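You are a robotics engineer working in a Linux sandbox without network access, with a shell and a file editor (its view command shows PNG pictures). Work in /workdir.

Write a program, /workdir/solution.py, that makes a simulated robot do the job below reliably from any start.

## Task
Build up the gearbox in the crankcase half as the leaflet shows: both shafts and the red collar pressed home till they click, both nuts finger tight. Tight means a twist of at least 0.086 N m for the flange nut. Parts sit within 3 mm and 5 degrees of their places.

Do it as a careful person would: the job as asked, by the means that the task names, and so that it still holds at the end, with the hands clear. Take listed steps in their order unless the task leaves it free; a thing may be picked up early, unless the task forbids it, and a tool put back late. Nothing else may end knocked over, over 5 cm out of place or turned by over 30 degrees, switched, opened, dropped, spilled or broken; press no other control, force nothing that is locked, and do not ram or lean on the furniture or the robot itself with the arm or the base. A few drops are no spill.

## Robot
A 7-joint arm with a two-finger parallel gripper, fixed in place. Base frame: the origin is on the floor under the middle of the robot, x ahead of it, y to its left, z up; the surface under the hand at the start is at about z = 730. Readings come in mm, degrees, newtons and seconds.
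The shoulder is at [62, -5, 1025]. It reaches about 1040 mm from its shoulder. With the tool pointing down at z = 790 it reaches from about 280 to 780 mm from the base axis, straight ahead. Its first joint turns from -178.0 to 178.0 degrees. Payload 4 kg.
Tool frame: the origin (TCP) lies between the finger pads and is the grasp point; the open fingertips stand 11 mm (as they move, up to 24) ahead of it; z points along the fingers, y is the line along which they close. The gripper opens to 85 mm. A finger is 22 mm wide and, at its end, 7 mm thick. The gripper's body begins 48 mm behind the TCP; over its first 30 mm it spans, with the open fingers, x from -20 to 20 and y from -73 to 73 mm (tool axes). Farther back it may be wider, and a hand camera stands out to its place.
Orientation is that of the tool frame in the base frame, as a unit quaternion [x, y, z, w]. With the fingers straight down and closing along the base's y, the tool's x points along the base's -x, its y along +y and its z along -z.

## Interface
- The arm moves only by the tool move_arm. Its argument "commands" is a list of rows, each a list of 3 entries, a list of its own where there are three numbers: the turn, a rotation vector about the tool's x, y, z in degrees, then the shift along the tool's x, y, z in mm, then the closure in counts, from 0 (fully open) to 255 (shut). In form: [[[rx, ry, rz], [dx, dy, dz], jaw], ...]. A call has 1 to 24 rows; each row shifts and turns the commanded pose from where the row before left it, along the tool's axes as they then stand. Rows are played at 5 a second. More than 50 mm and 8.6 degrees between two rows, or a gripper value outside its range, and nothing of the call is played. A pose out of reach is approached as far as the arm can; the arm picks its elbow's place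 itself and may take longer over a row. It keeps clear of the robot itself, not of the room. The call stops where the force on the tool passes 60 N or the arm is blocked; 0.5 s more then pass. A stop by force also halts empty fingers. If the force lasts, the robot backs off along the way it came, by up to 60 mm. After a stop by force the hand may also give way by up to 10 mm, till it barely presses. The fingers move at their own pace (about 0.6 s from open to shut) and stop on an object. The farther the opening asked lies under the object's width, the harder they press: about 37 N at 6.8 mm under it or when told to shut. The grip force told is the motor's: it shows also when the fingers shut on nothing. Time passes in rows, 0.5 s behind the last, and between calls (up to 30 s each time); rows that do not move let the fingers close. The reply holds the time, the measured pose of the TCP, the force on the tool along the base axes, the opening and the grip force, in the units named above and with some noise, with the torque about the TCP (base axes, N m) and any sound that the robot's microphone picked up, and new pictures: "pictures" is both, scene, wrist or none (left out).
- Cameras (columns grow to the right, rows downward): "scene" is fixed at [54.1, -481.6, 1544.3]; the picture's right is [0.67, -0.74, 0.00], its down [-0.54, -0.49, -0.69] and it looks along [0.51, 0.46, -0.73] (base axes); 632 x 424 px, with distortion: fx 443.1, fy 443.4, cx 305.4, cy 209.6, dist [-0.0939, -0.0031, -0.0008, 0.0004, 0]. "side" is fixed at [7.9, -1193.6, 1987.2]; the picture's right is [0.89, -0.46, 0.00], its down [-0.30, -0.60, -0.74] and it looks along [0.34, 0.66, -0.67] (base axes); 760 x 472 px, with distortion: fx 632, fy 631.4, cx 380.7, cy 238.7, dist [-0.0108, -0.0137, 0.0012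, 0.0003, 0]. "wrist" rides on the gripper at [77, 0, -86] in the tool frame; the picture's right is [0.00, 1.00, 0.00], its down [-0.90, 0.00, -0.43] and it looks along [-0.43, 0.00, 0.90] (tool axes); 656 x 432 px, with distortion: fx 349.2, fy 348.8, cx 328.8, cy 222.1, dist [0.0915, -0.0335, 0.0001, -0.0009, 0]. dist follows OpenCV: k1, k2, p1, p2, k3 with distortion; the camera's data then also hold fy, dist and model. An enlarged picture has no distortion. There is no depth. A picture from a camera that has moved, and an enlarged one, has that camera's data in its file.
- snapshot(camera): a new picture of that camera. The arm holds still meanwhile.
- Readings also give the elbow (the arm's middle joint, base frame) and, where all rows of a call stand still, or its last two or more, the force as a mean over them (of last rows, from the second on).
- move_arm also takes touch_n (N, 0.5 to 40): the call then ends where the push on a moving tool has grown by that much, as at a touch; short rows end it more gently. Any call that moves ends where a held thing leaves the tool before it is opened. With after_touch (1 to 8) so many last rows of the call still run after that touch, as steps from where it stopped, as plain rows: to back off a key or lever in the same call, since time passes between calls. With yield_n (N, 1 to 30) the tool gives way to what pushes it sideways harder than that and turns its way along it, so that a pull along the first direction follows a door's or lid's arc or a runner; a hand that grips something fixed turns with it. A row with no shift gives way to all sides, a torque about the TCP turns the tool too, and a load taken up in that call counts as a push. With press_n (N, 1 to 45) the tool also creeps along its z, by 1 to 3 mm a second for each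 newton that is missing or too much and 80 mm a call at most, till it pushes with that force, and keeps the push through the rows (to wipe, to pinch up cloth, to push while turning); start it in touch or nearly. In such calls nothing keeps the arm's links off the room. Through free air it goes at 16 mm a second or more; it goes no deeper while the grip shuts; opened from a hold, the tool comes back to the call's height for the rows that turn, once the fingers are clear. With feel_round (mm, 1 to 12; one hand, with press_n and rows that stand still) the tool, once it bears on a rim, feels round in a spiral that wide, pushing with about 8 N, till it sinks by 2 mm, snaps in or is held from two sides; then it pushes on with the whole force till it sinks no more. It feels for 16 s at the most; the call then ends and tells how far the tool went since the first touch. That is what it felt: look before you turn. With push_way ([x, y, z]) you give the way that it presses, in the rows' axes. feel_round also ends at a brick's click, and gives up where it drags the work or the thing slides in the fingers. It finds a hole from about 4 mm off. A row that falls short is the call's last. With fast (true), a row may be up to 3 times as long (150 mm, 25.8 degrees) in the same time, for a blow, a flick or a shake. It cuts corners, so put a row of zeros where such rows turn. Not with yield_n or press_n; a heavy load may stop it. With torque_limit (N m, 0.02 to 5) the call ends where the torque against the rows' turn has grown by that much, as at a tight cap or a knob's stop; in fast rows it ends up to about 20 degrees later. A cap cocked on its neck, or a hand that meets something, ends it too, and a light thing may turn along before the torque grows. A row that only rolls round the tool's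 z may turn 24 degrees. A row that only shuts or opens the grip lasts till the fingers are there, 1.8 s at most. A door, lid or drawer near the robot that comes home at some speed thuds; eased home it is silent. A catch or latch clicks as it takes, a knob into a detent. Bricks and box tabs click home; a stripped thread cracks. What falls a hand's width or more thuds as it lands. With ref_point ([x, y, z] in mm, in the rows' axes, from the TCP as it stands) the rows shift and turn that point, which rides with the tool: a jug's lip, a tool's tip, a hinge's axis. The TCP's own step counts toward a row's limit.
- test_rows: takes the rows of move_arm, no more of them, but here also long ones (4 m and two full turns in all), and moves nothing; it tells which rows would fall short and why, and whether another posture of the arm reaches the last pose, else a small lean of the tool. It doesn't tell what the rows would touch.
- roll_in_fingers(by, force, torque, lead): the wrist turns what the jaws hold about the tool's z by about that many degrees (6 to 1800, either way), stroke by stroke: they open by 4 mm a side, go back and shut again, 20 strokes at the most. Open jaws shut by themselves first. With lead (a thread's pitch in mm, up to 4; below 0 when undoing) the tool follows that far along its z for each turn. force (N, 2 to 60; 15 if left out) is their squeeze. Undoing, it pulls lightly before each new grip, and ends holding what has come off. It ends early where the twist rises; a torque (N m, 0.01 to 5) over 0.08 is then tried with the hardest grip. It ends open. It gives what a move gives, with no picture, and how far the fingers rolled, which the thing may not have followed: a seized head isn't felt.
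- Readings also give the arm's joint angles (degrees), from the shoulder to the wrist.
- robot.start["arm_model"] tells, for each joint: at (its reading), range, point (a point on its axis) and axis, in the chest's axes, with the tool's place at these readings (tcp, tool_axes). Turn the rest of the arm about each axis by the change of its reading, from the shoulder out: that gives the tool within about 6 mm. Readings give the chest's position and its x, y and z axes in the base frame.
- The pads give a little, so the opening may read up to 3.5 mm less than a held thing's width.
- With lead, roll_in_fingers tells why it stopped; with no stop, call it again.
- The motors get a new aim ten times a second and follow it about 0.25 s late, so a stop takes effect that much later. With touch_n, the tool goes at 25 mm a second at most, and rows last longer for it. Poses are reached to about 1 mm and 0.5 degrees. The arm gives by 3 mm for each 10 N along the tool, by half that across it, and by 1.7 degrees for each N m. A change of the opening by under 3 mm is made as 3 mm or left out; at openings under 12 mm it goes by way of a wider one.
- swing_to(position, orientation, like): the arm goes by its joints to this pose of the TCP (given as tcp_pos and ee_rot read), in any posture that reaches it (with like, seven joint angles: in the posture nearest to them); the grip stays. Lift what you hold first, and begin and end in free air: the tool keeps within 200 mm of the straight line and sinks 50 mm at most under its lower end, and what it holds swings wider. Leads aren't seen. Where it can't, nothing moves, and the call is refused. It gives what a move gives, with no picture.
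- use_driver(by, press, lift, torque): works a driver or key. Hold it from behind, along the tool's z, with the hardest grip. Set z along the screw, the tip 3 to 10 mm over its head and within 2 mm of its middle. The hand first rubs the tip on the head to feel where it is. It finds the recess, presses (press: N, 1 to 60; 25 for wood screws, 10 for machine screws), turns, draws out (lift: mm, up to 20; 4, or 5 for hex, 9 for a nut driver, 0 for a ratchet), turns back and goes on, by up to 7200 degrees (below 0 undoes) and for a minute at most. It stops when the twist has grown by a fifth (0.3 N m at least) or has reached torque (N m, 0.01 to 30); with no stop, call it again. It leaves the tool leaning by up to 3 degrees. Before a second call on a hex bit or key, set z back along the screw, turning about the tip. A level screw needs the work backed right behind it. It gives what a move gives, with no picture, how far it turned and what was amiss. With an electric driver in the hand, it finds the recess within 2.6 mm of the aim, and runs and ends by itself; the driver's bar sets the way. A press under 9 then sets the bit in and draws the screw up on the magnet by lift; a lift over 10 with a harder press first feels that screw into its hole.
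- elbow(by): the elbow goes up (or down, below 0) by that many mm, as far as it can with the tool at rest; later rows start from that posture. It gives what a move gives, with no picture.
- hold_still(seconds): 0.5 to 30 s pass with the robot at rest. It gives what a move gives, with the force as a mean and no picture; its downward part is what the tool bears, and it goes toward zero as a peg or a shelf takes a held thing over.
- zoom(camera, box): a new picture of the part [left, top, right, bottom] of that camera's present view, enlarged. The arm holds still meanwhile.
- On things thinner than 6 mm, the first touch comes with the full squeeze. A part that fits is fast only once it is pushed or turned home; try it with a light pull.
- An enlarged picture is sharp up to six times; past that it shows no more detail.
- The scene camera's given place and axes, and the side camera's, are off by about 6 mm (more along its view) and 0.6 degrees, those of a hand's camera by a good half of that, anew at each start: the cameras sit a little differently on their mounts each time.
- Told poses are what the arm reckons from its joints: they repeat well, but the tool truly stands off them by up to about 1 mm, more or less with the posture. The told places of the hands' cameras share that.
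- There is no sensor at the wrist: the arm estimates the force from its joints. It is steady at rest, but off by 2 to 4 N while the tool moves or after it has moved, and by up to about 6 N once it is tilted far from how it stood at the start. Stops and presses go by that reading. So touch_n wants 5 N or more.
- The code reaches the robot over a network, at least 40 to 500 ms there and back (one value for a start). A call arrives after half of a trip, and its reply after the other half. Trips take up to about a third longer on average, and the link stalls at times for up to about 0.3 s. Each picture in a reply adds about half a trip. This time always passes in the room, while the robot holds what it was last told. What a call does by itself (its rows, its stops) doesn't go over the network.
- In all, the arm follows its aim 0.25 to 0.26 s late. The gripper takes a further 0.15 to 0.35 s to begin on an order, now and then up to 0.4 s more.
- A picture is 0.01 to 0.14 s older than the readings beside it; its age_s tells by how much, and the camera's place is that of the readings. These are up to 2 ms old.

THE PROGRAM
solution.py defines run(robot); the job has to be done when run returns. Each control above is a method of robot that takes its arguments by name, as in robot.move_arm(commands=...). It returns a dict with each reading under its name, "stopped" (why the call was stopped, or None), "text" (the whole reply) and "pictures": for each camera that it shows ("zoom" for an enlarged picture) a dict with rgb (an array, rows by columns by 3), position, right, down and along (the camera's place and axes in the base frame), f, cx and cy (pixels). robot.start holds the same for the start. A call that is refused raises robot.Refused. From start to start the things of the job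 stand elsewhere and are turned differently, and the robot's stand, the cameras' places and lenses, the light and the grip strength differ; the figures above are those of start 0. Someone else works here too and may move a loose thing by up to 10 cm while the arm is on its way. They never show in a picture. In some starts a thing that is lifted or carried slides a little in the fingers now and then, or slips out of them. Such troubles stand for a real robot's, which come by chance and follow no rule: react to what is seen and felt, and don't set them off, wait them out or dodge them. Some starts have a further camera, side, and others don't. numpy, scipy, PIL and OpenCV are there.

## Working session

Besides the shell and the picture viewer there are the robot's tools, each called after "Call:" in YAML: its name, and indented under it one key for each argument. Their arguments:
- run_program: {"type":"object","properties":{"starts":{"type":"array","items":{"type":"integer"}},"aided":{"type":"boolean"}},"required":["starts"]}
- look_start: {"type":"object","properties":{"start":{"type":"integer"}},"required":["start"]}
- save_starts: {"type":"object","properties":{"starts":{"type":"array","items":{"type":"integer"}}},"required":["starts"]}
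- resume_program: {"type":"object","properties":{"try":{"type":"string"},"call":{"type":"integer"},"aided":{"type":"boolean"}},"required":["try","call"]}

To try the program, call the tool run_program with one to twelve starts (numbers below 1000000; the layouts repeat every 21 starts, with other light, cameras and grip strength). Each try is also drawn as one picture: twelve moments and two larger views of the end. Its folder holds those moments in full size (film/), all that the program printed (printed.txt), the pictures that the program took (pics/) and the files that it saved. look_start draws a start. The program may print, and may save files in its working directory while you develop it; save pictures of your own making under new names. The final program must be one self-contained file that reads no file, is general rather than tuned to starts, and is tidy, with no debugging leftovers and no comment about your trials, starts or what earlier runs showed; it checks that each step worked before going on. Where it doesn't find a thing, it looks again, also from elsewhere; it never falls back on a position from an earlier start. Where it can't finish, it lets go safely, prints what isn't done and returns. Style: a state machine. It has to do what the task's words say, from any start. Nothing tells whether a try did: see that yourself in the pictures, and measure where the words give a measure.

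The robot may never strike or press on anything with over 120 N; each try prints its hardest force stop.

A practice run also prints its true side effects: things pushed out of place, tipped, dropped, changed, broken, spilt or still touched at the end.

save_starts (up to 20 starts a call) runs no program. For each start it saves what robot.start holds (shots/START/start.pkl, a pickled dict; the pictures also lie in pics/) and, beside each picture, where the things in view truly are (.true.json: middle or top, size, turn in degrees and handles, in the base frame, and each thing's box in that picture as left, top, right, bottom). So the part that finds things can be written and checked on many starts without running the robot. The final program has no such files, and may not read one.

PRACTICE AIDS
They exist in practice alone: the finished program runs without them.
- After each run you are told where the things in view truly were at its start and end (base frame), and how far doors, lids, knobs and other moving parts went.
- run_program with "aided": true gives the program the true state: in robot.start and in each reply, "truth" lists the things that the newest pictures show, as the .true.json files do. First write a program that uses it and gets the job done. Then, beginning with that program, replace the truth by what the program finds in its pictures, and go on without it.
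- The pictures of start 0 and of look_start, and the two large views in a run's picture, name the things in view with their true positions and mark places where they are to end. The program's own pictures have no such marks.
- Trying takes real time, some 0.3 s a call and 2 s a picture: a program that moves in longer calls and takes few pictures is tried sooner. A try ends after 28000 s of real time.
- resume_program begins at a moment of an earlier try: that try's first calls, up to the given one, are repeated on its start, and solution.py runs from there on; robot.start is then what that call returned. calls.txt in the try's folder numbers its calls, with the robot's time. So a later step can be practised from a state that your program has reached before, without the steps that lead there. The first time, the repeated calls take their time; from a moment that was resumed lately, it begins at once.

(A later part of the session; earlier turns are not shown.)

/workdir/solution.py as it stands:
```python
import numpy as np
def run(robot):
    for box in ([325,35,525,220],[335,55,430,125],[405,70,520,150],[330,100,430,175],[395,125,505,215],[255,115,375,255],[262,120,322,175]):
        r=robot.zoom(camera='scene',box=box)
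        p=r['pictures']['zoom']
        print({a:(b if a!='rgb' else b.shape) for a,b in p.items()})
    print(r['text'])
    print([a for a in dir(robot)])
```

View /workdir/my/a.png

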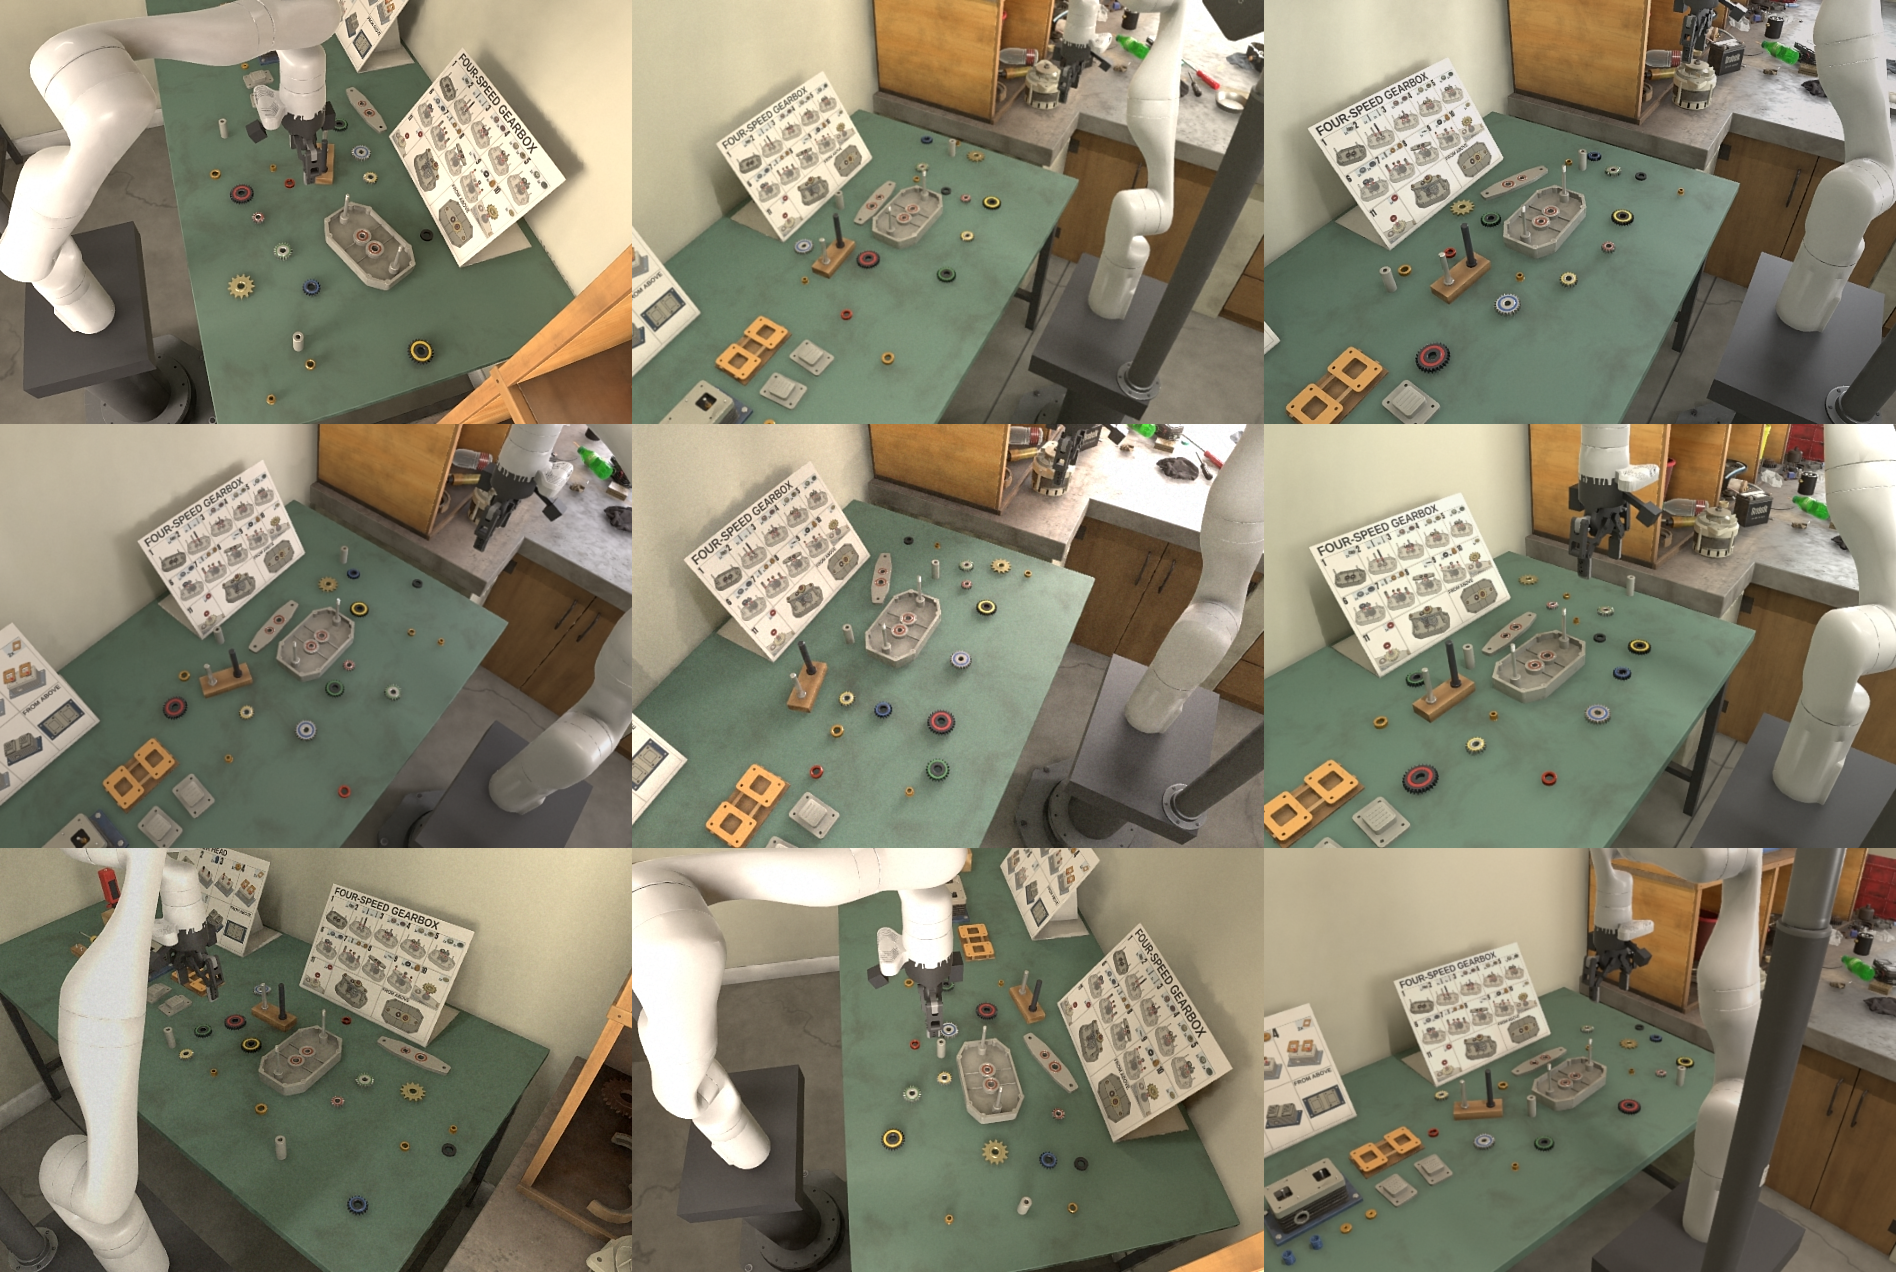

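```bash
cd /workdir && python3 -c "
import json,numpy as np,cv2
im=np.full((800,1200,3),255,np.uint8)
P=[]
for i in range(20):
    t=json.load(open(f'shots/{i}/pics/000_scene.true.json'))['things']
    for a in t:
        x,y,z=a['centre']; P.append((x,y))
        c=(0,0,255) if 'crank' in a['name'] else (255,0,0) if 'bridge' in a['name'] else (0,150,0) if 'tube' in a['name'] else (0,0,0)
        cv2.circle(im,(int(600-y),int(1000-x)),4,c,-1)
    print(i,[(a['centre'][:2],a['yaw']) for a in t if 'bridge' in a['name']], set(tuple(a['size']) for a in t)==set(tuple(a['size']) for a in json.load(open(f'shots/0/pics/000_scene.true.json'))['things']))
    C=np.array([a['centre'][:2] for a in t]); S=np.array([a['size'][0]/2 for a in t])
    D=np.linalg.norm(C[:,None]-C[None],axis=2)+np.eye(len(C))*999
    ok=[k for k,a in enumerate(t) if a['size'][0]<100]
    G=(D-S[:,None]-S[None])[np.ix_(ok,ok)]
    print('  min gap',G.min().round(1),'min dist',D[np.ix_(ok,ok)].min().round(1))
for x in range(200,1001,100): cv2.line(im,(0,1000-x),(1200,1000-x),(200,200,200)); cv2.putText(im,str(x),(0,1000-x),0,.5,(0,0,0))
for y in range(-500,501,100): cv2.line(im,(600-y,0),(600-y,800),(200,200,200)); cv2.putText(im,str(y),(600-y,790),0,.5,(0,0,0))
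cv2.imwrite('my/a.png',im)
P=np.array(P);print(P.min(0),P.max(0),np.hypot(P[:,0]-60,P[:,1]).max(),np.hypot(P[:,0]-60,P[:,1]).min())
"; python3 -c "import matplotlib; print(matplotlib.__version__)"; python3 -c "import torch"; python3 -c "import sklearn"; python3 -c "import mujoco"; pip list 2>/dev/null; which gcc g++ cc
```

```text
0 [([786.0, 103.0], -89.0)] True
  min gap 30.5 min dist 59.5
1 [([832.0, 426.0], -81.0)] True
  min gap 25.6 min dist 45.6
2 [([733.0, -34.0], 94.0)] True
  min gap 27.0 min dist 58.0
3 [([773.0, -82.0], 69.0)] True
  min gap 22.0 min dist 42.0
4 [([746.0, 13.0], -83.0)] True
  min gap 33.6 min dist 63.6
5 [([790.0, -98.0], 115.0)] True
  min gap 38.2 min dist 75.2
6 [([749.0, -63.0], -84.0)] True
  min gap 40.0 min dist 65.0
7 [([819.0, -67.0], -86.0)] True
  min gap 33.0 min dist 62.0
8 [([784.0, 133.0], -69.0)] True
  min gap 38.0 min dist 72.5
9 [([739.0, -163.0], -90.0)] True
  min gap 36.1 min dist 62.1
10 [([810.0, -23.0], -85.0)] True
  min gap 35.3 min dist 71.2
11 [([740.0, 50.0], -90.0)] True
  min gap 26.3 min dist 70.3
12 [([788.0, -65.0], -110.0)] True
  min gap 27.1 min dist 65.6
13 [([765.0, -162.0], 95.0)] True
  min gap 36.6 min dist 72.8
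14 [([756.0, 6.0], -95.0)] True
  min gap 49.2 min dist 86.5
15 [([740.0, 50.0], -90.0)] True
  min gap 62.0 min dist 95.1
16 [([766.0, -11.0], -94.0)] True
  min gap 27.0 min dist 56.0
17 [([797.0, -100.0], -75.0)] True
  min gap 29.1 min dist 66.1
18 [([743.0, -76.0], 86.0)] True
  min gap 27.2 min dist 50.7
19 [([773.0, 53.0], -67.0)] True
  min gap 34.5 min dist 65.0
[ 341. -533.] [887. 471.] 887.4705628920883 316.6322788346128Traceback (most recent call last):
  File "<string>", line 1, in <module>
    import matplotlib; print(matplotlib.__version__)
    ^^^^^^^^^^^^^^^^^
ModuleNotFoundError: No module named 'matplotlib'
Traceback (most recent call last):
  File "<string>", line 1, in <module>
    import torch
ModuleNotFoundError: No module named 'torch'
Traceback (most recent call last):
  File "<string>", line 1, in <module>
    import sklearn
ModuleNotFoundError: No module named 'sklearn'
which: no gcc in (/usr/local/sbin:/usr/local/bin:/usr/sbin:/usr/bin:/sbin:/bin)
which: no g++ in (/usr/local/sbin:/usr/local/bin:/usr/sbin:/usr/bin:/sbin:/bin)
which: no cc in (/usr/local/sbin:/usr/local/bin:/usr/sbin:/usr/bin:/sbin:/bin)
```

View /workdir/my/a.png

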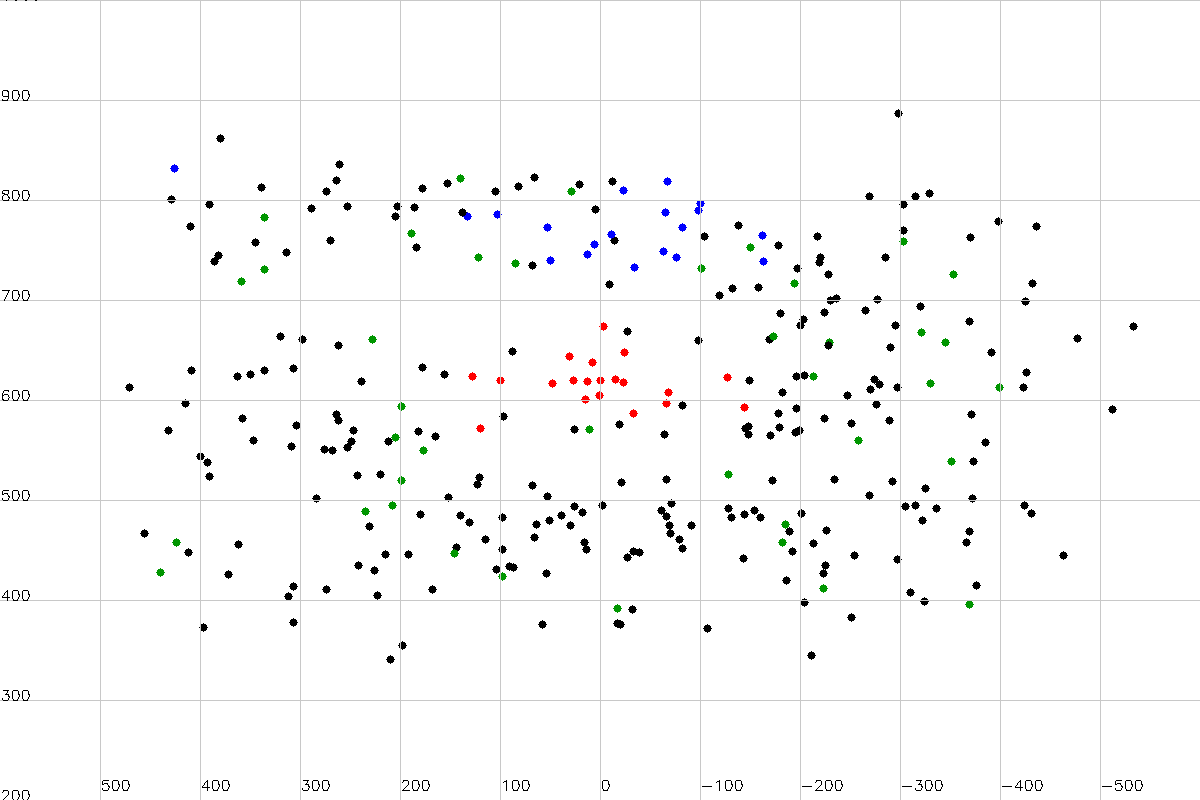

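```bash
cd /workdir && cat > lib0.py <<'E'
import numpy as np, cv2, time, pickle
from scipy.spatial.transform import Rotation as Rot
DOWN=np.diag([-1.,1.,-1.])
def ori(yaw=0,tilt=0):
    return Rot.from_euler('z',yaw,degrees=True).as_matrix()@Rot.from_euler('y',-tilt,degrees=True).as_matrix()@DOWN
class Arm:
    def __init__(s,robot):
        s.r=robot; s.take(robot.start); s.cp=s.p.copy(); s.cR=s.R.copy(); s.jaw=0
    def take(s,r):
        if 'tcp_pos' in r:
            s.last=r; s.p=np.array(r['tcp_pos'],float); s.R=Rot.from_quat(r['ee_rot']).as_matrix()
        return r
    def rows(s,p,R,step=40,astep=8,jaw=None):
        jaw=s.jaw if jaw is None else jaw
        p=np.array(p,float)
        rv=Rot.from_matrix(s.cR.T@R).as_rotvec(degrees=True)
        n=int(max(1,np.ceil(np.linalg.norm(p-s.cp)/step),np.ceil(np.linalg.norm(rv)/astep)))
        out=[];Rk=s.cR.copy();d=(p-s.cp)/n
        for i in range(n):
            out.append([(rv/n).tolist(),(Rk.T@d).tolist(),jaw])
            Rk=Rk@Rot.from_rotvec(rv/n,degrees=True).as_matrix()
        return out
    def go(s,p,R=None,step=40,astep=8,jaw=None,**k):
        R=s.cR if R is None else R
        rows=s.rows(p,R,step,astep,jaw)
        if jaw is not None: s.jaw=jaw
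        for i in range(0,len(rows),24):
            r=s.take(s.r.move_arm(commands=rows[i:i+24],**k))
            if r['stopped']: print('STOP',r['stopped']);break
        print('go',np.round(p,1),'err',np.round(s.p-p,2),np.round(Rot.from_matrix(s.R@R.T).as_rotvec(degrees=True),2),'F',r['force'],'w',r['gripper_width'],'t',r['time_s'])
        s.cp=np.array(p,float);s.cR=R
        return r
E
cat lib0.py > solution.py; cat >> solution.py <<'E'
def run(robot):
    a=Arm(robot)
    print(robot.start['truth'] if 'truth' in robot.start else None)
    r=a.go([620,0,1000],ori(0),pictures='wrist'); print(r['text'])
    r=a.go([620,0,900],ori(0),pictures='wrist')
    robot.zoom(camera='wrist',box=[230,100,430,232])
    r=a.go([690,0,900],ori(0),pictures='wrist')
    robot.zoom(camera='wrist',box=[230,0,430,132])
    r=a.go([690,0,900],ori(0)); print(r['text'])
    r=a.go([690,0,900],ori(0)); print(r['text'])
    r=a.go([680,180,920],ori(0),pictures='wrist')
    r=a.go([480,64,820],ori(0),pictures='wrist')
    r=a.go([480,64,780],ori(0),pictures='wrist')
    r=a.go([480,64,780],ori(0),jaw=255,pictures='wrist'); print(r['text'])
    r=a.go([480,64,780],ori(0),jaw=255,pictures='wrist'); print(r['text'])
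    for j in (200,150,100,50,0):
        r=a.go([480,64,780],ori(0),jaw=j); print(j,r['gripper_width'])
    r=a.go([480,64,950],ori(0),pictures='wrist')
    r=a.go([480,64,950],ori(90),pictures='both'); print(r['text'])
    r=robot.test_rows(commands=a.rows([836,261,745],ori(17),step=50)); print(r)
E
```

```text
(no output)
```

Call:
run_program:
  starts: [0]
  aided: true

```text
start 0: the program ran to its end; ended at 26 s after 20 calls; force stops 0; side effects: none; picture: runs/003_start0/film.png
truly, at the start (base frame, mm): crankcase half middle [620.0, 0.0, 787.0], turned -90.0 degrees; red ringed bright gear middle [574.0, -148.0, 736.0], turned 20.0 degrees; red ringed dark gear middle [476.0, 64.0, 736.0], turned -113.0 degrees; yellow ringed bright gear middle [580.0, 262.0, 736.0], turned 174.0 degrees; yellow ringed dark gear middle [611.0, -270.0, 736.0], turned -172.0 degrees; green ringed bright gear middle [661.0, -169.0, 736.0], turned -49.0 degrees; green ringed dark gear middle [461.0, -79.0, 736.0], turned -156.0 degrees; blue ringed bright gear middle [836.0, 261.0, 736.0], turned -37.0 degrees; blue ringed dark gear middle [469.0, -369.0, 736.0], turned 51.0 degrees; small bronze spacer middle [345.0, -211.0, 735.0], turned -144.0 degrees; large bronze spacer middle [626.0, 350.0, 735.0], turned 157.0 degrees; distance tube middle [563.0, 205.0, 757.0], turned -36.0 degrees; distance tube middle [539.0, -351.0, 757.0], turned -66.0 degrees; bearing bridge middle [786.0, 103.0, 735.0], turned -89.0 degrees; black oil seal middle [372.0, -107.0, 734.0], turned 80.0 degrees; front sprocket middle [796.0, -303.0, 735.0], turned 4.0 degrees
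truly, at the end (base frame, mm): crankcase half middle [620.0, 0.0, 787.0], turned -90.0 degrees; red ringed bright gear middle [574.0, -148.0, 736.0], turned 20.0 degrees; red ringed dark gear middle [476.0, 64.0, 736.0], turned -113.0 degrees; yellow ringed bright gear middle [580.0, 262.0, 736.0], turned 174.0 degrees; yellow ringed dark gear middle [611.0, -270.0, 736.0], turned -172.0 degrees; green ringed bright gear middle [661.0, -169.0, 736.0], turned -49.0 degrees; green ringed dark gear middle [461.0, -79.0, 736.0], turned -156.0 degrees; blue ringed bright gear middle [836.0, 261.0, 736.0], turned -37.0 degrees; blue ringed dark gear middle [469.0, -369.0, 736.0], turned 51.0 degrees; small bronze spacer middle [345.0, -211.0, 735.0], turned -144.0 degrees; large bronze spacer middle [626.0, 350.0, 735.0], turned 157.0 degrees; distance tube middle [563.0, 205.0, 757.0], turned -36.0 degrees; distance tube middle [539.0, -351.0, 757.0], turned -66.0 degrees; bearing bridge middle [786.0, 103.0, 735.0], turned -89.0 degrees; black oil seal middle [372.0, -107.0, 734.0], turned 80.0 degrees; front sprocket middle [796.0, -303.0, 735.0], turned 4.0 degrees
ere; it does with the tool turned by [0.0, -30.0, 0.0] degrees about the base axes)', 'truth': [{'name': 'crankcase half', 'centre': [620.0, 0.0, 787.0], 'size': [216.0, 135.0, 114.0], 'yaw': -90.0, 'tilt': 0, 'foot_top_z': [730.0, 844.0]}, {'name': 'red ringed bright gear', 'centre': [574.0, -148.0, 736.0], 'size': [31.0, 31.0, 12.0], 'yaw': 20.0, 'tilt': 0, 'foot_top_z': [730.0, 742.0]}, {'name': 'red ringed dark gear', 'centre': [476.0, 64.0, 736.0], 'size': [59.0, 59.0, 12.0], 'yaw': -113.0, 'tilt': 0, 'foot_top_z': [730.0, 742.0]}, {'name': 'yellow ringed bright gear', 'centre': [580.0, 262.0, 736.0],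 'size': [37.0, 37.0, 12.0], 'yaw': 174.0, 'tilt': 0, 'foot_top_z': [730.0, 742.0]}, {'name': 'yellow ringed dark gear', 'centre': [611.0, -270.0, 736.0], 'size': [53.0, 53.0, 12.0], 'yaw': -172.0, 'tilt': 0, 'foot_top_z': [730.0, 742.0]}, {'name': 'green ringed bright gear', 'centre': [661.0, -169.0, 736.0], 'size': [43.0, 43.0, 12.0], 'yaw': -49.0, 'tilt': 0, 'foot_top_z': [730.0, 742.0]}, {'name': 'green ringed dark gear', 'centre': [461.0, -79.0, 736.0], 'size': [47.0, 47.0, 12.0], 'yaw': -156.0, 'tilt': 0, 'foot_top_z': [730.0, 742.0]}, {'name': 'blue ringed bright gear', 'centre': [836.0, 261.0, 736.0], 'size': [51.0, 51.0, 12.0], 'yaw': -37.0, 'tilt': 0, 'foot_top_z': [730.0, 742.0]}, {'name': 'blue ringed dark gear', 'centre': [469.0, -369.0, 736.0], 'size': [39.0, 39.0, 12.0], 'yaw': 51.0, 'tilt': 0, 'foot_top_z': [730.0, 742.0]}, {'name': 'small bronze spacer', 'centre': [345.0, -211.0, 735.0], 'size': [19.0, 19.0, 10.0], 'yaw': -144.0, 'tilt': 0, 'foot_top_z': [730.0, 740.0]}, {'name': 'large bronze spacer', 'centre': [626.0, 350.0, 735.0], 'size': [26.0, 26.0, 10.0], 'yaw': 157.0, 'tilt': 0, 'foot_top_z': [730.0, 740.0]}, {'name': 'distance tube', 'centre': [563.0, 205.0, 757.0], 'size': [21.0, 21.0, 55.0], 'yaw': -36.0, 'tilt': 0, 'foot_top_z': [730.0, 785.0]}, {'name': 'distance tube', 'centre': [539.0, -351.0, 757.0], 'size': [21.0, 21.0, 55.0], 'yaw': -66.0, 'tilt': 0, 'foot_top_z': [730.0, 785.0]}, {'name': 'bearing bridge', 'centre': [786.0, 103.0, 735.0], 'size': [194.0, 46.0, 10.0], 'yaw': -89.0, 'tilt': 0, 'foot_top_z': [730.0, 740.0]}, {'name': 'black oil seal', 'centre': [372.0, -107.0, 734.0], 'size': [30.0, 30.0, 8.0], 'yaw': 80.0, 'tilt': 0, 'foot_top_z': [730.0, 738.0]}, {'name': 'front sprocket', 'centre': [796.0, -303.0, 735.0], 'size': [58.0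, 58.0, 10.0], 'yaw': 4.0, 'tilt': 0, 'foot_top_z': [730.0, 740.0]}], 'pictures': {}}
```

```bash
cd /workdir && cut -c1-400 runs/003_start0/printed.txt; ls runs/003_start0/pics/*.png; cat > mont.py <<'E'
import sys
from PIL import Image
# usage: mont.py out cols scale files...
out,cols,sc=sys.argv[1],int(sys.argv[2]),float(sys.argv[3])
ims=[Image.open(f).convert('RGB') for f in sys.argv[4:]]
ims=[i.resize((int(i.width*sc),int(i.height*sc)),Image.LANCZOS) for i in ims]
W=max(i.width for i in ims);H=max(i.height for i in ims)
o=Image.new('RGB',(W*cols,H*((len(ims)+cols-1)//cols)))
for i,im in enumerate(ims): o.paste(im,((i%cols)*W,(i//cols)*H))
o.save(out)
E
cd runs/003_start0/pics; python3 /workdir/mont.py /workdir/my/a.png 3 1 $(ls *.png | grep -v ^000 | head -9)
```

```text
[{'name': 'crankcase half', 'centre': [620.0, 0.0, 787.0], 'size': [216.0, 135.0, 114.0], 'yaw': -90.0, 'tilt': 0, 'foot_top_z': [730.0, 844.0]}, {'name': 'red ringed bright gear', 'centre': [574.0, -148.0, 736.0], 'size': [31.0, 31.0, 12.0], 'yaw': 20.0, 'tilt': 0, 'foot_top_z': [730.0, 742.0]}, {'name': 'red ringed dark gear', 'centre': [476.0, 64.0, 736.0], 'size': [59.0, 59.0, 12.0], 'yaw': -1
go [ 620    0 1000] err [-1.1  1.   0.5] [0.   0.   0.23] F [-0.4, -0.1, 1.0] w 85.1 t 3.2
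time_s: 3.2
tcp_pos: [618.9, 1.0, 1000.5]
ee_rot: [-0.002, 1.0, 0.0, 0.0]
force: [-0.4, -0.1, 1.0]
ft_torque: [0.01, 0.0, -0.09]
gripper_width: 85.1
grip_force: 0.2
joint angles: [-5.8, 37.0, -11.4, 63.3, 6.9, 80.3, 175.6]
elbow: [310.0, -30.9, 1362.1]
joints allow a turn about the tool's z of: [360.0, 0.0]
chest position: [-0.0, -0.2, 1024.7]
chest axes: [[1.0, 0.0, 0.0], [0.0, 1.0, 0.0], [0.0, 0.0, 1.0]]
go [620   0 900] err [-0.3  0.1  0.1] [0.11 0.   0.11] F [0.4, 1.8, 2.6] w 85.1 t 5.2
go [690   0 900] err [-0.7  0.2 -0.1] [0.11 0.23 0.11] F [-2.3, 0.1, 0.1] w 85.1 t 6.3
go [690   0 900] err [-0.4  0.  -0.2] [0.11 0.   0.11] F [-2.4, 0.2, 0.3] w 85.1 t 7.3
time_s: 7.3
tcp_pos: [689.6, 0.0, 899.8]
ee_rot: [-0.001, 1.0, 0.001, 0.0]
force: [-2.4, 0.2, 0.3]
mean force: [-2.4, 0.12, 0.24]
ft_torque: [-0.12, -0.33, -0.13]
gripper_width: 85.1
grip_force: 0.0
joint angles: [-8.1, 52.5, -20.3, 53.7, 16.4, 76.1, 171.5]
elbow: [388.0, -53.1, 1283.1]
joints allow a turn about the tool's z of: [360.0, -10.0]
chest position: [-0.0, -0.2, 1024.7]
chest axes: [[1.0, 0.0, 0.0], [0.0, 1.0, 0.0], [0.0, 0.0, 1.0]]
go [690   0 900] err [-0.4  0.  -0.2] [0.11 0.   0.11] F [-2.3, 0.0, 0.2] w 85.1 t 8.1
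time_s: 8.1
tcp_pos: [689.6, 0.0, 899.8]
ee_rot: [-0.001, 1.0, 0.001, 0.0]
force: [-2.3, 0.0, 0.2]
mean force: [-2.35, 0.12, 0.23]
ft_torque: [-0.1, -0.32, -0.13]
gripper_width: 85.1
grip_force: 0.0
joint angles: [-8.1, 52.5, -20.3, 53.7, 16.4, 76.1, 171.5]
elbow: [388.0, -53.1, 1283.1]
joints allow a turn about the tool's z of: [360.0, -10.0]
chest position: [-0.0, -0.2, 1024.7]
chest axes: [[1.0, 0.0, 0.0], [0.0, 1.0, 0.0], [0.0, 0.0, 1.0]]
go [680 180 920] err [ 0.5 -0.4  0.1] [-0.23  0.    0.  ] F [0.7, -0.7, 0.1] w 85.1 t 9.7
go [480  64 820] err [-0.1  0.3  0.4] [ 0.11 -0.23  0.11] F [0.1, -0.8, 1.0] w 85.1 t 11.8
go [480  64 780] err [-0.2  0.7 -0.2] [0.11 0.   0.11] F [-0.1, -0.2, 0.8] w 85.1 t 12.6
go [480  64 780] err [-0.3  0.4 -0.4] [0.11 0.   0.23] F [-0.3, -0.1, 0.9] w 0.0 t 14.2
time_s: 14.2
tcp_pos: [479.7, 64.4, 779.6]
ee_rot: [-0.002, 1.0, 0.001, 0.0]
force: [-0.3, -0.1, 0.9]
mean force: [-0.2, -0.23, 0.98]
ft_torque: [-0.04, 0.01, 0.14]
gripper_width: 0.0
grip_force: 27.7
joint angles: [-4.2, 39.9, -18.5, 109.7, 21.4, 33.8, 151.9]
elbow: [327.1, -25.1, 1349.0]
joints allow a turn about the tool's z of: [360.0, -60.0]
chest position: [-0.0, -0.2, 1024.7]
chest axes: [[1.0, 0.0, 0.0], [0.0, 1.0, 0.0], [0.0, 0.0, 1.0]]
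go [480  64 780] err [-0.3  0.4 -0.4] [0.11 0.   0.23] F [-0.2, -0.3, 1.0] w 0.0 t 15.1
time_s: 15.1
tcp_pos: [479.7, 64.4, 779.6]
ee_rot: [-0.002, 1.0, 0.001, 0.0]
force: [-0.2, -0.3, 1.0]
mean force: [-0.17, -0.22, 0.95]
ft_torque: [-0.02, 0.04, 0.15]
gripper_width: 0.0
grip_force: 27.7
joint angles: [-4.2, 39.9, -18.5, 109.7, 21.4, 33.8, 151.9]
elbow: [327.1, -25.1, 1349.0]
joints allow a turn about the tool's z of: [360.0, -60.0]
chest position: [-0.0, -0.2, 1024.7]
chest axes: [[1.0, 0.0, 0.0], [0.0, 1.0, 0.0], [0.0, 0.0, 1.0]]
go [480  64 780] err [-0.3  0.4 -0.4] [0.11 0.   0.23] F [0.0, -0.2, 0.9] w 17.9 t 16.3
200 17.9
go [480  64 780] err [-0.3  0.4 -0.4] [0.11 0.   0.23] F [0.0, -0.2, 1.1] w 34.7 t 17.5
150 34.7
go [480  64 780] err [-0.3  0.4 -0.4] [0.11 0.   0.23] F [0.0, -0.5, 0.8] w 52.1 t 18.7
100 52.1
go [480  64 780] err [-0.3  0.4 -0.4] [0.11 0.   0.23] F [-0.1, -0.3, 0.9] w 68.9 t 19.8
50 68.9
go [480  64 780] err [-0.3  0.4 -0.4] [0.11 0.   0.23] F [-0.3, -0.2, 1.0] w 84.8 t 21.0
0 84.8
go [480  64 950] err [-0.6  0.3  0.2] [ 0.   -0.11  0.23] F [0.0, 0.0, -0.2] w 84.8 t 22.8
go [480  64 950] err [-2.2  0.8 -1.2] [  0.16  -0.33 -17.5 ] F [-0.1, 1.5, 0.4] w 84.8 t 25.9
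time_s: 25.9
tcp_pos: [477.8, 64.8, 948.8]
ee_rot: [-0.591, 0.806, -0.001, 0.003]
force: [-0.1, 1.5, 0.4]
ft_torque: [-0.16, -0.03, -0.01]
gripper_width: 84.8
grip_force: 0.0
joint angles: [-27.7, 79.5, -120.2, 98.3, 73.8, 117.5, 175.1]
elbow: [417.9, -205.0, 1107.0]
out of reach, approached as far as the arm can: row 11 (row 11: joint 6, 7 at its end (1 is at the shoulder); short by 1.0 mm and 7.0 degrees)
joints allow a turn about the tool's z of: [360.0, 0.0]
chest position: [-0.0, -0.2, 1024.7]
chest axes: [[1.0, 0.0, 0.0], [0.0, 1.0, 0.0], [0.0, 0.0, 1.0]]
{'stopped': None, 'text': 'would fall short: row 8, 9, 10 (row 8: joint 7 at its end (1 is at the shoulder); short by 35.0 mm and 5.0 degrees; no clear posture reaches the last pose from here; it does with the tool turned by [0.0, -30.0, 0.0] degrees about the base axes)', 'would fall short': 'row 8, 9, 10 (row 8: joint 7 at its end (1 is at the shoulder); short by 35.0 mm and 5.0 degrees; no clea
runs/003_start0/pics/000_scene.png
runs/003_start0/pics/000_side.png
runs/003_start0/pics/000_wrist.png
runs/003_start0/pics/001_wrist.png
runs/003_start0/pics/002_wrist.png
runs/003_start0/pics/004_zoom.png
runs/003_start0/pics/005_wrist.png
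runs/003_start0/pics/006_zoom.png
runs/003_start0/pics/009_wrist.png
runs/003_start0/pics/010_wrist.png
runs/003_start0/pics/012_wrist.png
runs/003_start0/pics/013_wrist.png
runs/003_start0/pics/014_wrist.png
runs/003_start0/pics/021_wrist.png
runs/003_start0/pics/023_scene.png
runs/003_start0/pics/023_wrist.png
```

View /workdir/my/a.png

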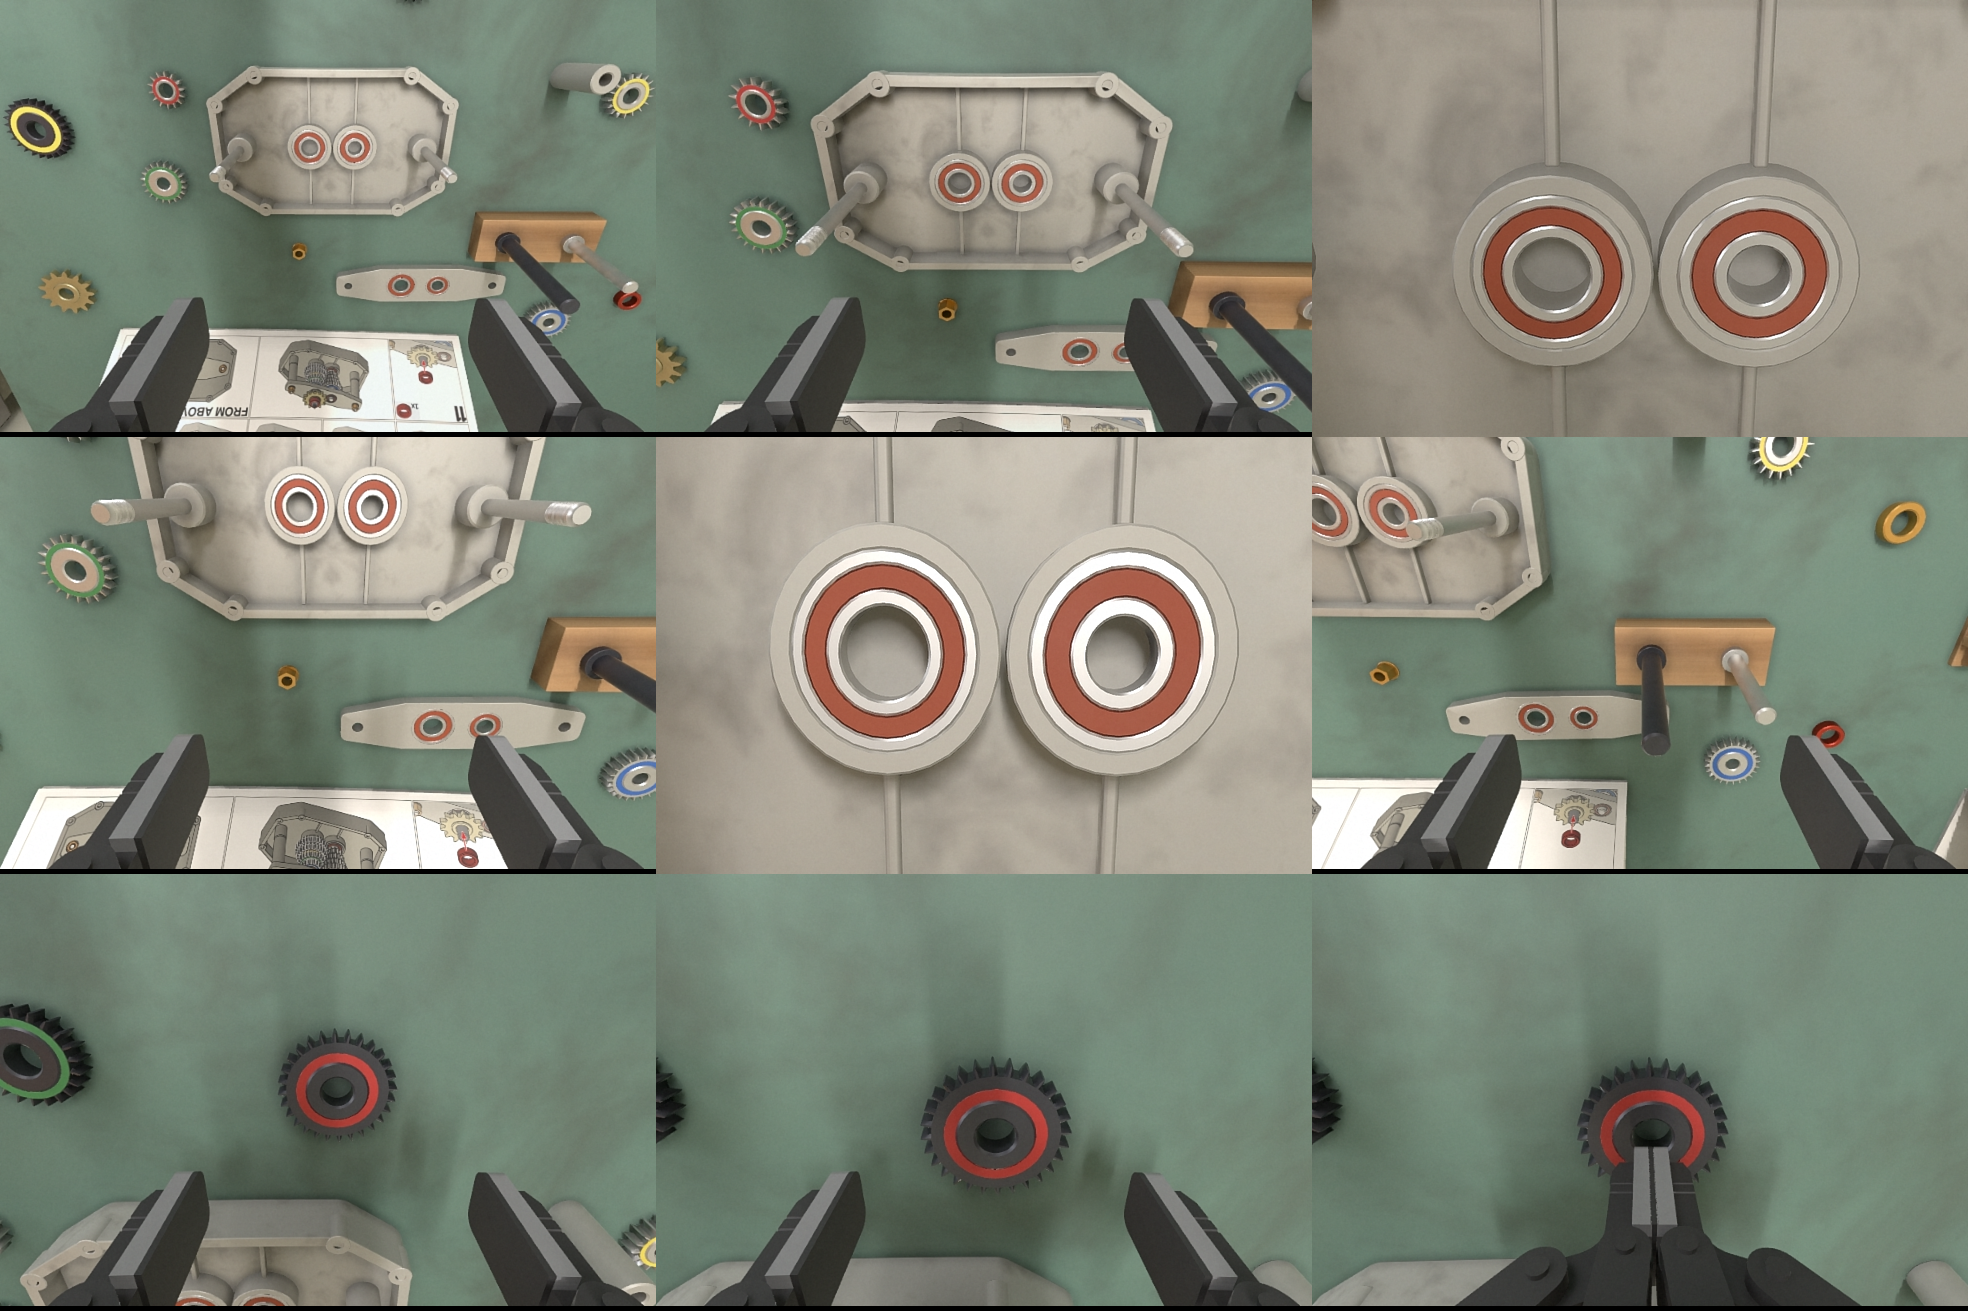

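```bash
cd /workdir && cat >> lib0.py <<'E'
class View:
    def __init__(s,pic):
        s.pic=pic; s.rgb=pic.get('rgb'); s.p=np.array(pic['position'],float)
        s.R=Rot.from_matrix(np.column_stack([pic['right'],pic['down'],pic['along']])).as_matrix()
        s.f=np.array([pic['f'],pic.get('fy',pic['f'])]); s.c=np.array([pic['cx'],pic['cy']]); s.k=np.array(pic.get('dist',np.zeros(5)),float)
    def project(s,P):
        q=(np.asarray(P,float)-s.p)@s.R; x=q[...,0]/q[...,2]; y=q[...,1]/q[...,2]; r2=x*x+y*y; k=s.k
        g=1+r2*(k[0]+r2*(k[1]+r2*k[4]))
        return np.stack([x*g+2*k[2]*x*y+k[3]*(r2+2*x*x),y*g+k[2]*(r2+2*y*y)+2*k[3]*x*y],-1)*s.f+s.c
    def ray(s,uv):
        K=np.array([[s.f[0],0,s.c[0]],[0,s.f[1],s.c[1]],[0,0,1]])
        n=cv2.undistortPoints(np.array(uv,float).reshape(-1,1,2),K,s.k).reshape(-1,2)
        return np.c_[n,np.ones(len(n))]@s.R.T
    def onz(s,uv,z):
        d=s.ray(uv); return s.p+d*((z-s.p[2])/d[:,2:3])
def loadview(f):
    import json
    d=json.load(open(f.replace('.png','.json'))); d['rgb']=cv2.imread(f)[...,::-1].copy(); return View(d)
E
python3 -c "
from lib0 import *
v=loadview('runs/003_start0/pics/009_wrist.png')
print(v.p)
print('nut',v.onz([[1384-1312,672-437]],740),'collar',v.onz([[1828-1312,733-437]],740))
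print('shaft feet',v.onz([[1651-1312,657-437],[1735-1312,660-437]],755))
v=loadview('shots/0/pics/000_wrist.png')
print('nut',v.onz([[407,203]],738))
"
```

```text
[ 604.4  179.1 1006.3]
nut [[743.11315001 -34.98484003 740.        ]] collar [[805.48310422 348.59766873 740.        ]]
shaft feet [[722.02823496 186.09825    755.        ]
 [724.58869395 252.6338515  755.        ]]
nut [[509.4674022  343.64521838 738.        ]]
```

```bash
cd /workdir && cat lib0.py > solution.py; cat >> solution.py <<'E'
def run(robot):
    a=Arm(robot); data=[]
    def zoom(name,P,rad):
        v=View(a.last['pictures']['wrist'])
        uv=v.project(P); d=np.linalg.norm(np.array(P)-v.p); h=rad*v.f[0]/d*1.15
        box=[uv[0]-h*1.5,uv[1]-h,uv[0]+h*1.5,uv[1]+h]
        box=[int(np.clip(box[0],0,656)),int(np.clip(box[1],0,432)),int(np.clip(box[2],0,656)),int(np.clip(box[3],0,432))]
        r=robot.zoom(camera='wrist',box=box)
        data.append(dict(name=name,P=P,wide=a.last['pictures']['wrist'],zoom=r['pictures']['zoom'],tcp=a.p,R=a.R,q=a.last['joint angles']))
    def look(name,P,rad,yaw,z,back=0,tilt=0,side=0):
        R=ori(yaw,tilt); p=np.array([P[0],P[1],z])+ori(yaw)@np.array([back,side,0])
        a.go(p,R); a.go(p,R,pictures='wrist'); zoom(name,P,rad)
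    a.go([620,0,950],ori(-45))
    for yaw in (-45,-90,-180,-270):
        look('bearings',[620,0,752],32,yaw,885)
        look('bearings',[620,0,752],32,yaw,885,back=-60)
    look('bearings',[620,0,752],32,-270,980)
    look('bearings',[620,0,752],32,-180,885,tilt=20)
    for yaw in (-180,-90):
        look('stud',[620,85,835],20,yaw,885)
        look('stud',[620,85,760],25,yaw,885)
        look('stud',[620,-85,835],20,yaw,885)
    a.go([600,0,940],ori(-30))
    for yaw in (-10,-120):
      for nm,P in (('dark',[722,186]),('bright',[724,252])):
        look(nm+'top',P+[860 if nm=='dark' else 840],25,yaw,920)
        look(nm+'foot',P+[755],25,yaw,920,back=30)
    a.go([600,100,940],ori(-90))
    T={t['name']:t for t in robot.start['truth']}
    a.go([600,0,940],ori(-90))
    for n,P,rad,h in [('nut',[509.5,343.6],12,10),('large',[626,350],15,10),('yb',[580,262],21,12),('tube',[563,205],14,55),('rd',[476,64],32,12),('gd',[461,-79],26,12),('seal',[372,-107],17,8),('small',[345,-211],12,10),('bd',[469,-369],22,12),('yd',[611,-270],29,12),('rb',[574,-148],18,12),('gb',[661,-169],24,12)]:
        a.go([a.cp[0],a.cp[1],900]); a.go(P+[900],ori(-90))
        z=830 if n not in('rb','gb','rd') else 870
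        look(n,P+[730+h],rad,-90,z)
        look(n,P+[730+h],rad,-200,z,back=-40)
    a.go([a.cp[0],a.cp[1],900])
    for n,P,rad,h in [('sprocket',[796,-303],32,10),('nut2',[743,-35],12,10),('bridge',[786,103],70,10),('bridge',[786,103],30,10),('bb',[836,261],28,12),('collar',[805.5,348.6],16,10)]:
        az=np.degrees(np.arctan2(P[1],P[0]-60))
        rr=np.hypot(P[0]-60,P[1])
        p=np.array([60+min(rr,680)*np.cos(np.radians(az)),min(rr,680)*np.sin(np.radians(az)),920])
        a.go(p,ori(az-180,0)); 
        R=Rot.from_euler('z',az,degrees=True).as_matrix()@Rot.from_euler('y',-25,degrees=True).as_matrix()@ori(-180)
        for dd in (0,40):
            q=p+np.array([np.cos(np.radians(az)),np.sin(np.radians(az)),0])*dd
            a.go(q,R);a.go(q,R,pictures='wrist'); zoom(n,P+[730+h],rad)
    pickle.dump(data,open('geo.pkl','wb'))
E
```

```text
(no output)
```

Call:
run_program:
  starts: [0]
  aided: true

```text
start 0: the program ran to its end; ended at 245 s after 215 calls; force stops 0; side effects: none; picture: runs/004_start0/film.png
truly, at the start (base frame, mm): crankcase half middle [620.0, 0.0, 787.0], turned -90.0 degrees; red ringed bright gear middle [574.0, -148.0, 736.0], turned 20.0 degrees; red ringed dark gear middle [476.0, 64.0, 736.0], turned -113.0 degrees; yellow ringed bright gear middle [580.0, 262.0, 736.0], turned 174.0 degrees; yellow ringed dark gear middle [611.0, -270.0, 736.0], turned -172.0 degrees; green ringed bright gear middle [661.0, -169.0, 736.0], turned -49.0 degrees; green ringed dark gear middle [461.0, -79.0, 736.0], turned -156.0 degrees; blue ringed bright gear middle [836.0, 261.0, 736.0], turned -37.0 degrees; blue ringed dark gear middle [469.0, -369.0, 736.0], turned 51.0 degrees; small bronze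 spacer middle [345.0, -211.0, 735.0], turned -144.0 degrees; large bronze spacer middle [626.0, 350.0, 735.0], turned 157.0 degrees; distance tube middle [563.0, 205.0, 757.0], turned -36.0 degrees; distance tube middle [539.0, -351.0, 757.0], turned -66.0 degrees; bearing bridge middle [786.0, 103.0, 735.0], turned -89.0 degrees; black oil seal middle [372.0, -107.0, 734.0], turned 80.0 degrees; front sprocket middle [796.0, -303.0, 735.0], turned 4.0 degrees
truly, at the end (base frame, mm): crankcase half middle [620.0, 0.0, 787.0], turned -90.0 degrees; red ringed bright gear middle [574.0, -148.0, 736.0], turned 20.0 degrees; red ringed dark gear middle [476.0, 64.0, 736.0], turned -113.0 degrees; yellow ringed bright gear middle [580.0, 262.0, 736.0], turned 174.0 degrees; yellow ringed dark gear middle [611.0, -270.0, 736.0], turned -172.0 degrees; green ringed bright gear middle [661.0, -169.0, 736.0], turned -49.0 degrees; green ringed dark gear middle [461.0, -79.0, 736.0], turned -156.0 degrees; blue ringed bright gear middle [836.0, 261.0, 736.0], turned -37.0 degrees; blue ringed dark gear middle [469.0, -369.0, 736.0], turned 51.0 degrees; small bronze spacer middle [345.0, -211.0, 735.0], turned -144.0 degrees; large bronze spacer middle [626.0, 350.0, 735.0], turned 157.0 degrees; distance tube middle [563.0, 205.0, 757.0], turned -36.0 degrees; distance tube middle [539.0, -351.0, 757.0], turned -66.0 degrees; bearing bridge middle [786.0, 103.0, 735.0], turned -89.0 degrees; black oil seal middle [372.0, -107.0, 734.0], turned 80.0 degrees; front sprocket middle [796.0, -303.0, 735.0], turned 4.0 degrees
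6, -0.3] w 85.1 t 217.8
go [739.1 -34.8 920. ] err [-16.01 -25.7   -0.2 ] [ 0.05 -0.43  0.01] F [0.2, -0.4, 0.0] w 85.1 t 219.3
go [739.1 -34.8 920. ] err [-16.01 -26.5   -0.4 ] [ 0.05 -0.43  0.01] F [-0.1, -0.5, 0.5] w 85.1 t 220.1
go [779.1 -36.8 920. ] err [-16.26 -25.85  -0.2 ] [-0.03 -0.32 -0.13] F [0.2, 1.7, 1.1] w 85.1 t 221.3
go [779.1 -36.8 920. ] err [-16.36 -25.85  -0.2 ] [ 0.05 -0.43  0.01] F [-0.1, 2.4, 1.7] w 85.1 t 222.1
go [733.3  95.5 920. ] err [-15.96 -26.02  -0.1 ] [ 0.27 -0.56  0.07] F [0.2, -0.1, 0.3] w 85.1 t 223.8
go [733.3  95.5 920. ] err [-16.56 -26.32   0.6 ] [ 0.12 -0.25 -0.06] F [-0.2, 0.7, -0.5] w 85.1 t 225.2
go [733.3  95.5 920. ] err [-16.46 -25.92   0.5 ] [ 0.09 -0.11  0.05] F [-0.1, 0.9, -0.4] w 85.1 t 226.0
go [772.9 101.1 920. ] err [-16.06 -26.44   0.5 ] [-0.04  0.1   0.02] F [0.4, 2.1, -0.2] w 85.1 t 227.0
go [772.9 101.1 920. ] err [-16.46 -26.14   0.2 ] [ 0.11 -0.11 -0.07] F [0.1, 2.3, -0.2] w 85.1 t 227.8
go [733.3  95.5 920. ] err [-16.06 -26.62   0.6 ] [-0.07 -0.58 -0.28] F [0.5, 0.5, 0.9] w 85.1 t 229.3
go [733.3  95.5 920. ] err [-16.36 -25.82   0.3 ] [ 0.09 -0.48  0.16] F [1.8, 1.0, 1.3] w 85.1 t 230.8
go [733.3  95.5 920. ] err [-16.36 -25.92   0.3 ] [ 0.09 -0.48  0.16] F [1.9, 0.6, 0.9] w 85.1 t 231.5
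go [772.9 101.1 920. ] err [-16.26 -25.64  -0.4 ] [-0.03 -0.37  0.14] F [0.6, 0.7, 0.3] w 85.1 t 232.5
go [772.9 101.1 920. ] err [-16.66 -25.64  -0.2 ] [ 0.09 -0.48  0.16] F [1.1, 1.2, 0.2] w 85.1 t 233.3
go [704.5 216.8 920. ] err [-15.92 -25.98   1.  ] [-0.06 -0.36  0.05] F [1.1, -1.4, 0.1] w 85.1 t 235.0
go [704.5 216.8 920. ] err [-16.12 -25.68   0.2 ] [ 0.07 -0.16 -0.18] F [0.5, 0.2, 1.2] w 85.1 t 236.5
go [704.5 216.8 920. ] err [-16.12 -25.68   0.3 ] [-0.04 -0.15 -0.22] F [0.5, 0.3, 1.4] w 85.1 t 237.3
go [742.4 229.5 920. ] err [-16.43 -26.63  -0.1 ] [-0.06 -0.04 -0.22] F [1.1, 1.0, 0.2] w 85.1 t 238.3
go [742.4 229.5 920. ] err [-16.33 -25.73   0.2 ] [ 0.07 -0.13 -0.2 ] F [0.8, 1.0, 0.1] w 85.1 t 239.2
go [676. 288. 920.] err [-15.78 -25.74   1.1 ] [-0.15 -0.39 -0.1 ] F [1.2, -0.8, 1.0] w 85.1 t 240.7
go [676. 288. 920.] err [-16.18 -25.74   0.7 ] [ 0.4  -0.36  0.21] F [1.6, 0.1, 0.8] w 85.1 t 242.2
go [676. 288. 920.] err [-15.98 -25.94   0.6 ] [ 0.29 -0.39  0.18] F [1.5, 0.4, 1.2] w 85.1 t 242.9
go [712.2 305.  920. ] err [-16.12 -26.28  -0.3 ] [ 0.27 -0.28  0.19] F [0.6, 0.5, 0.7] w 85.1 t 244.1
go [712.2 305.  920. ] err [-15.92 -26.38   0.6 ] [ 0.29 -0.39  0.18] F [0.3, 0.2, 0.5] w 85.1 t 244.9
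```

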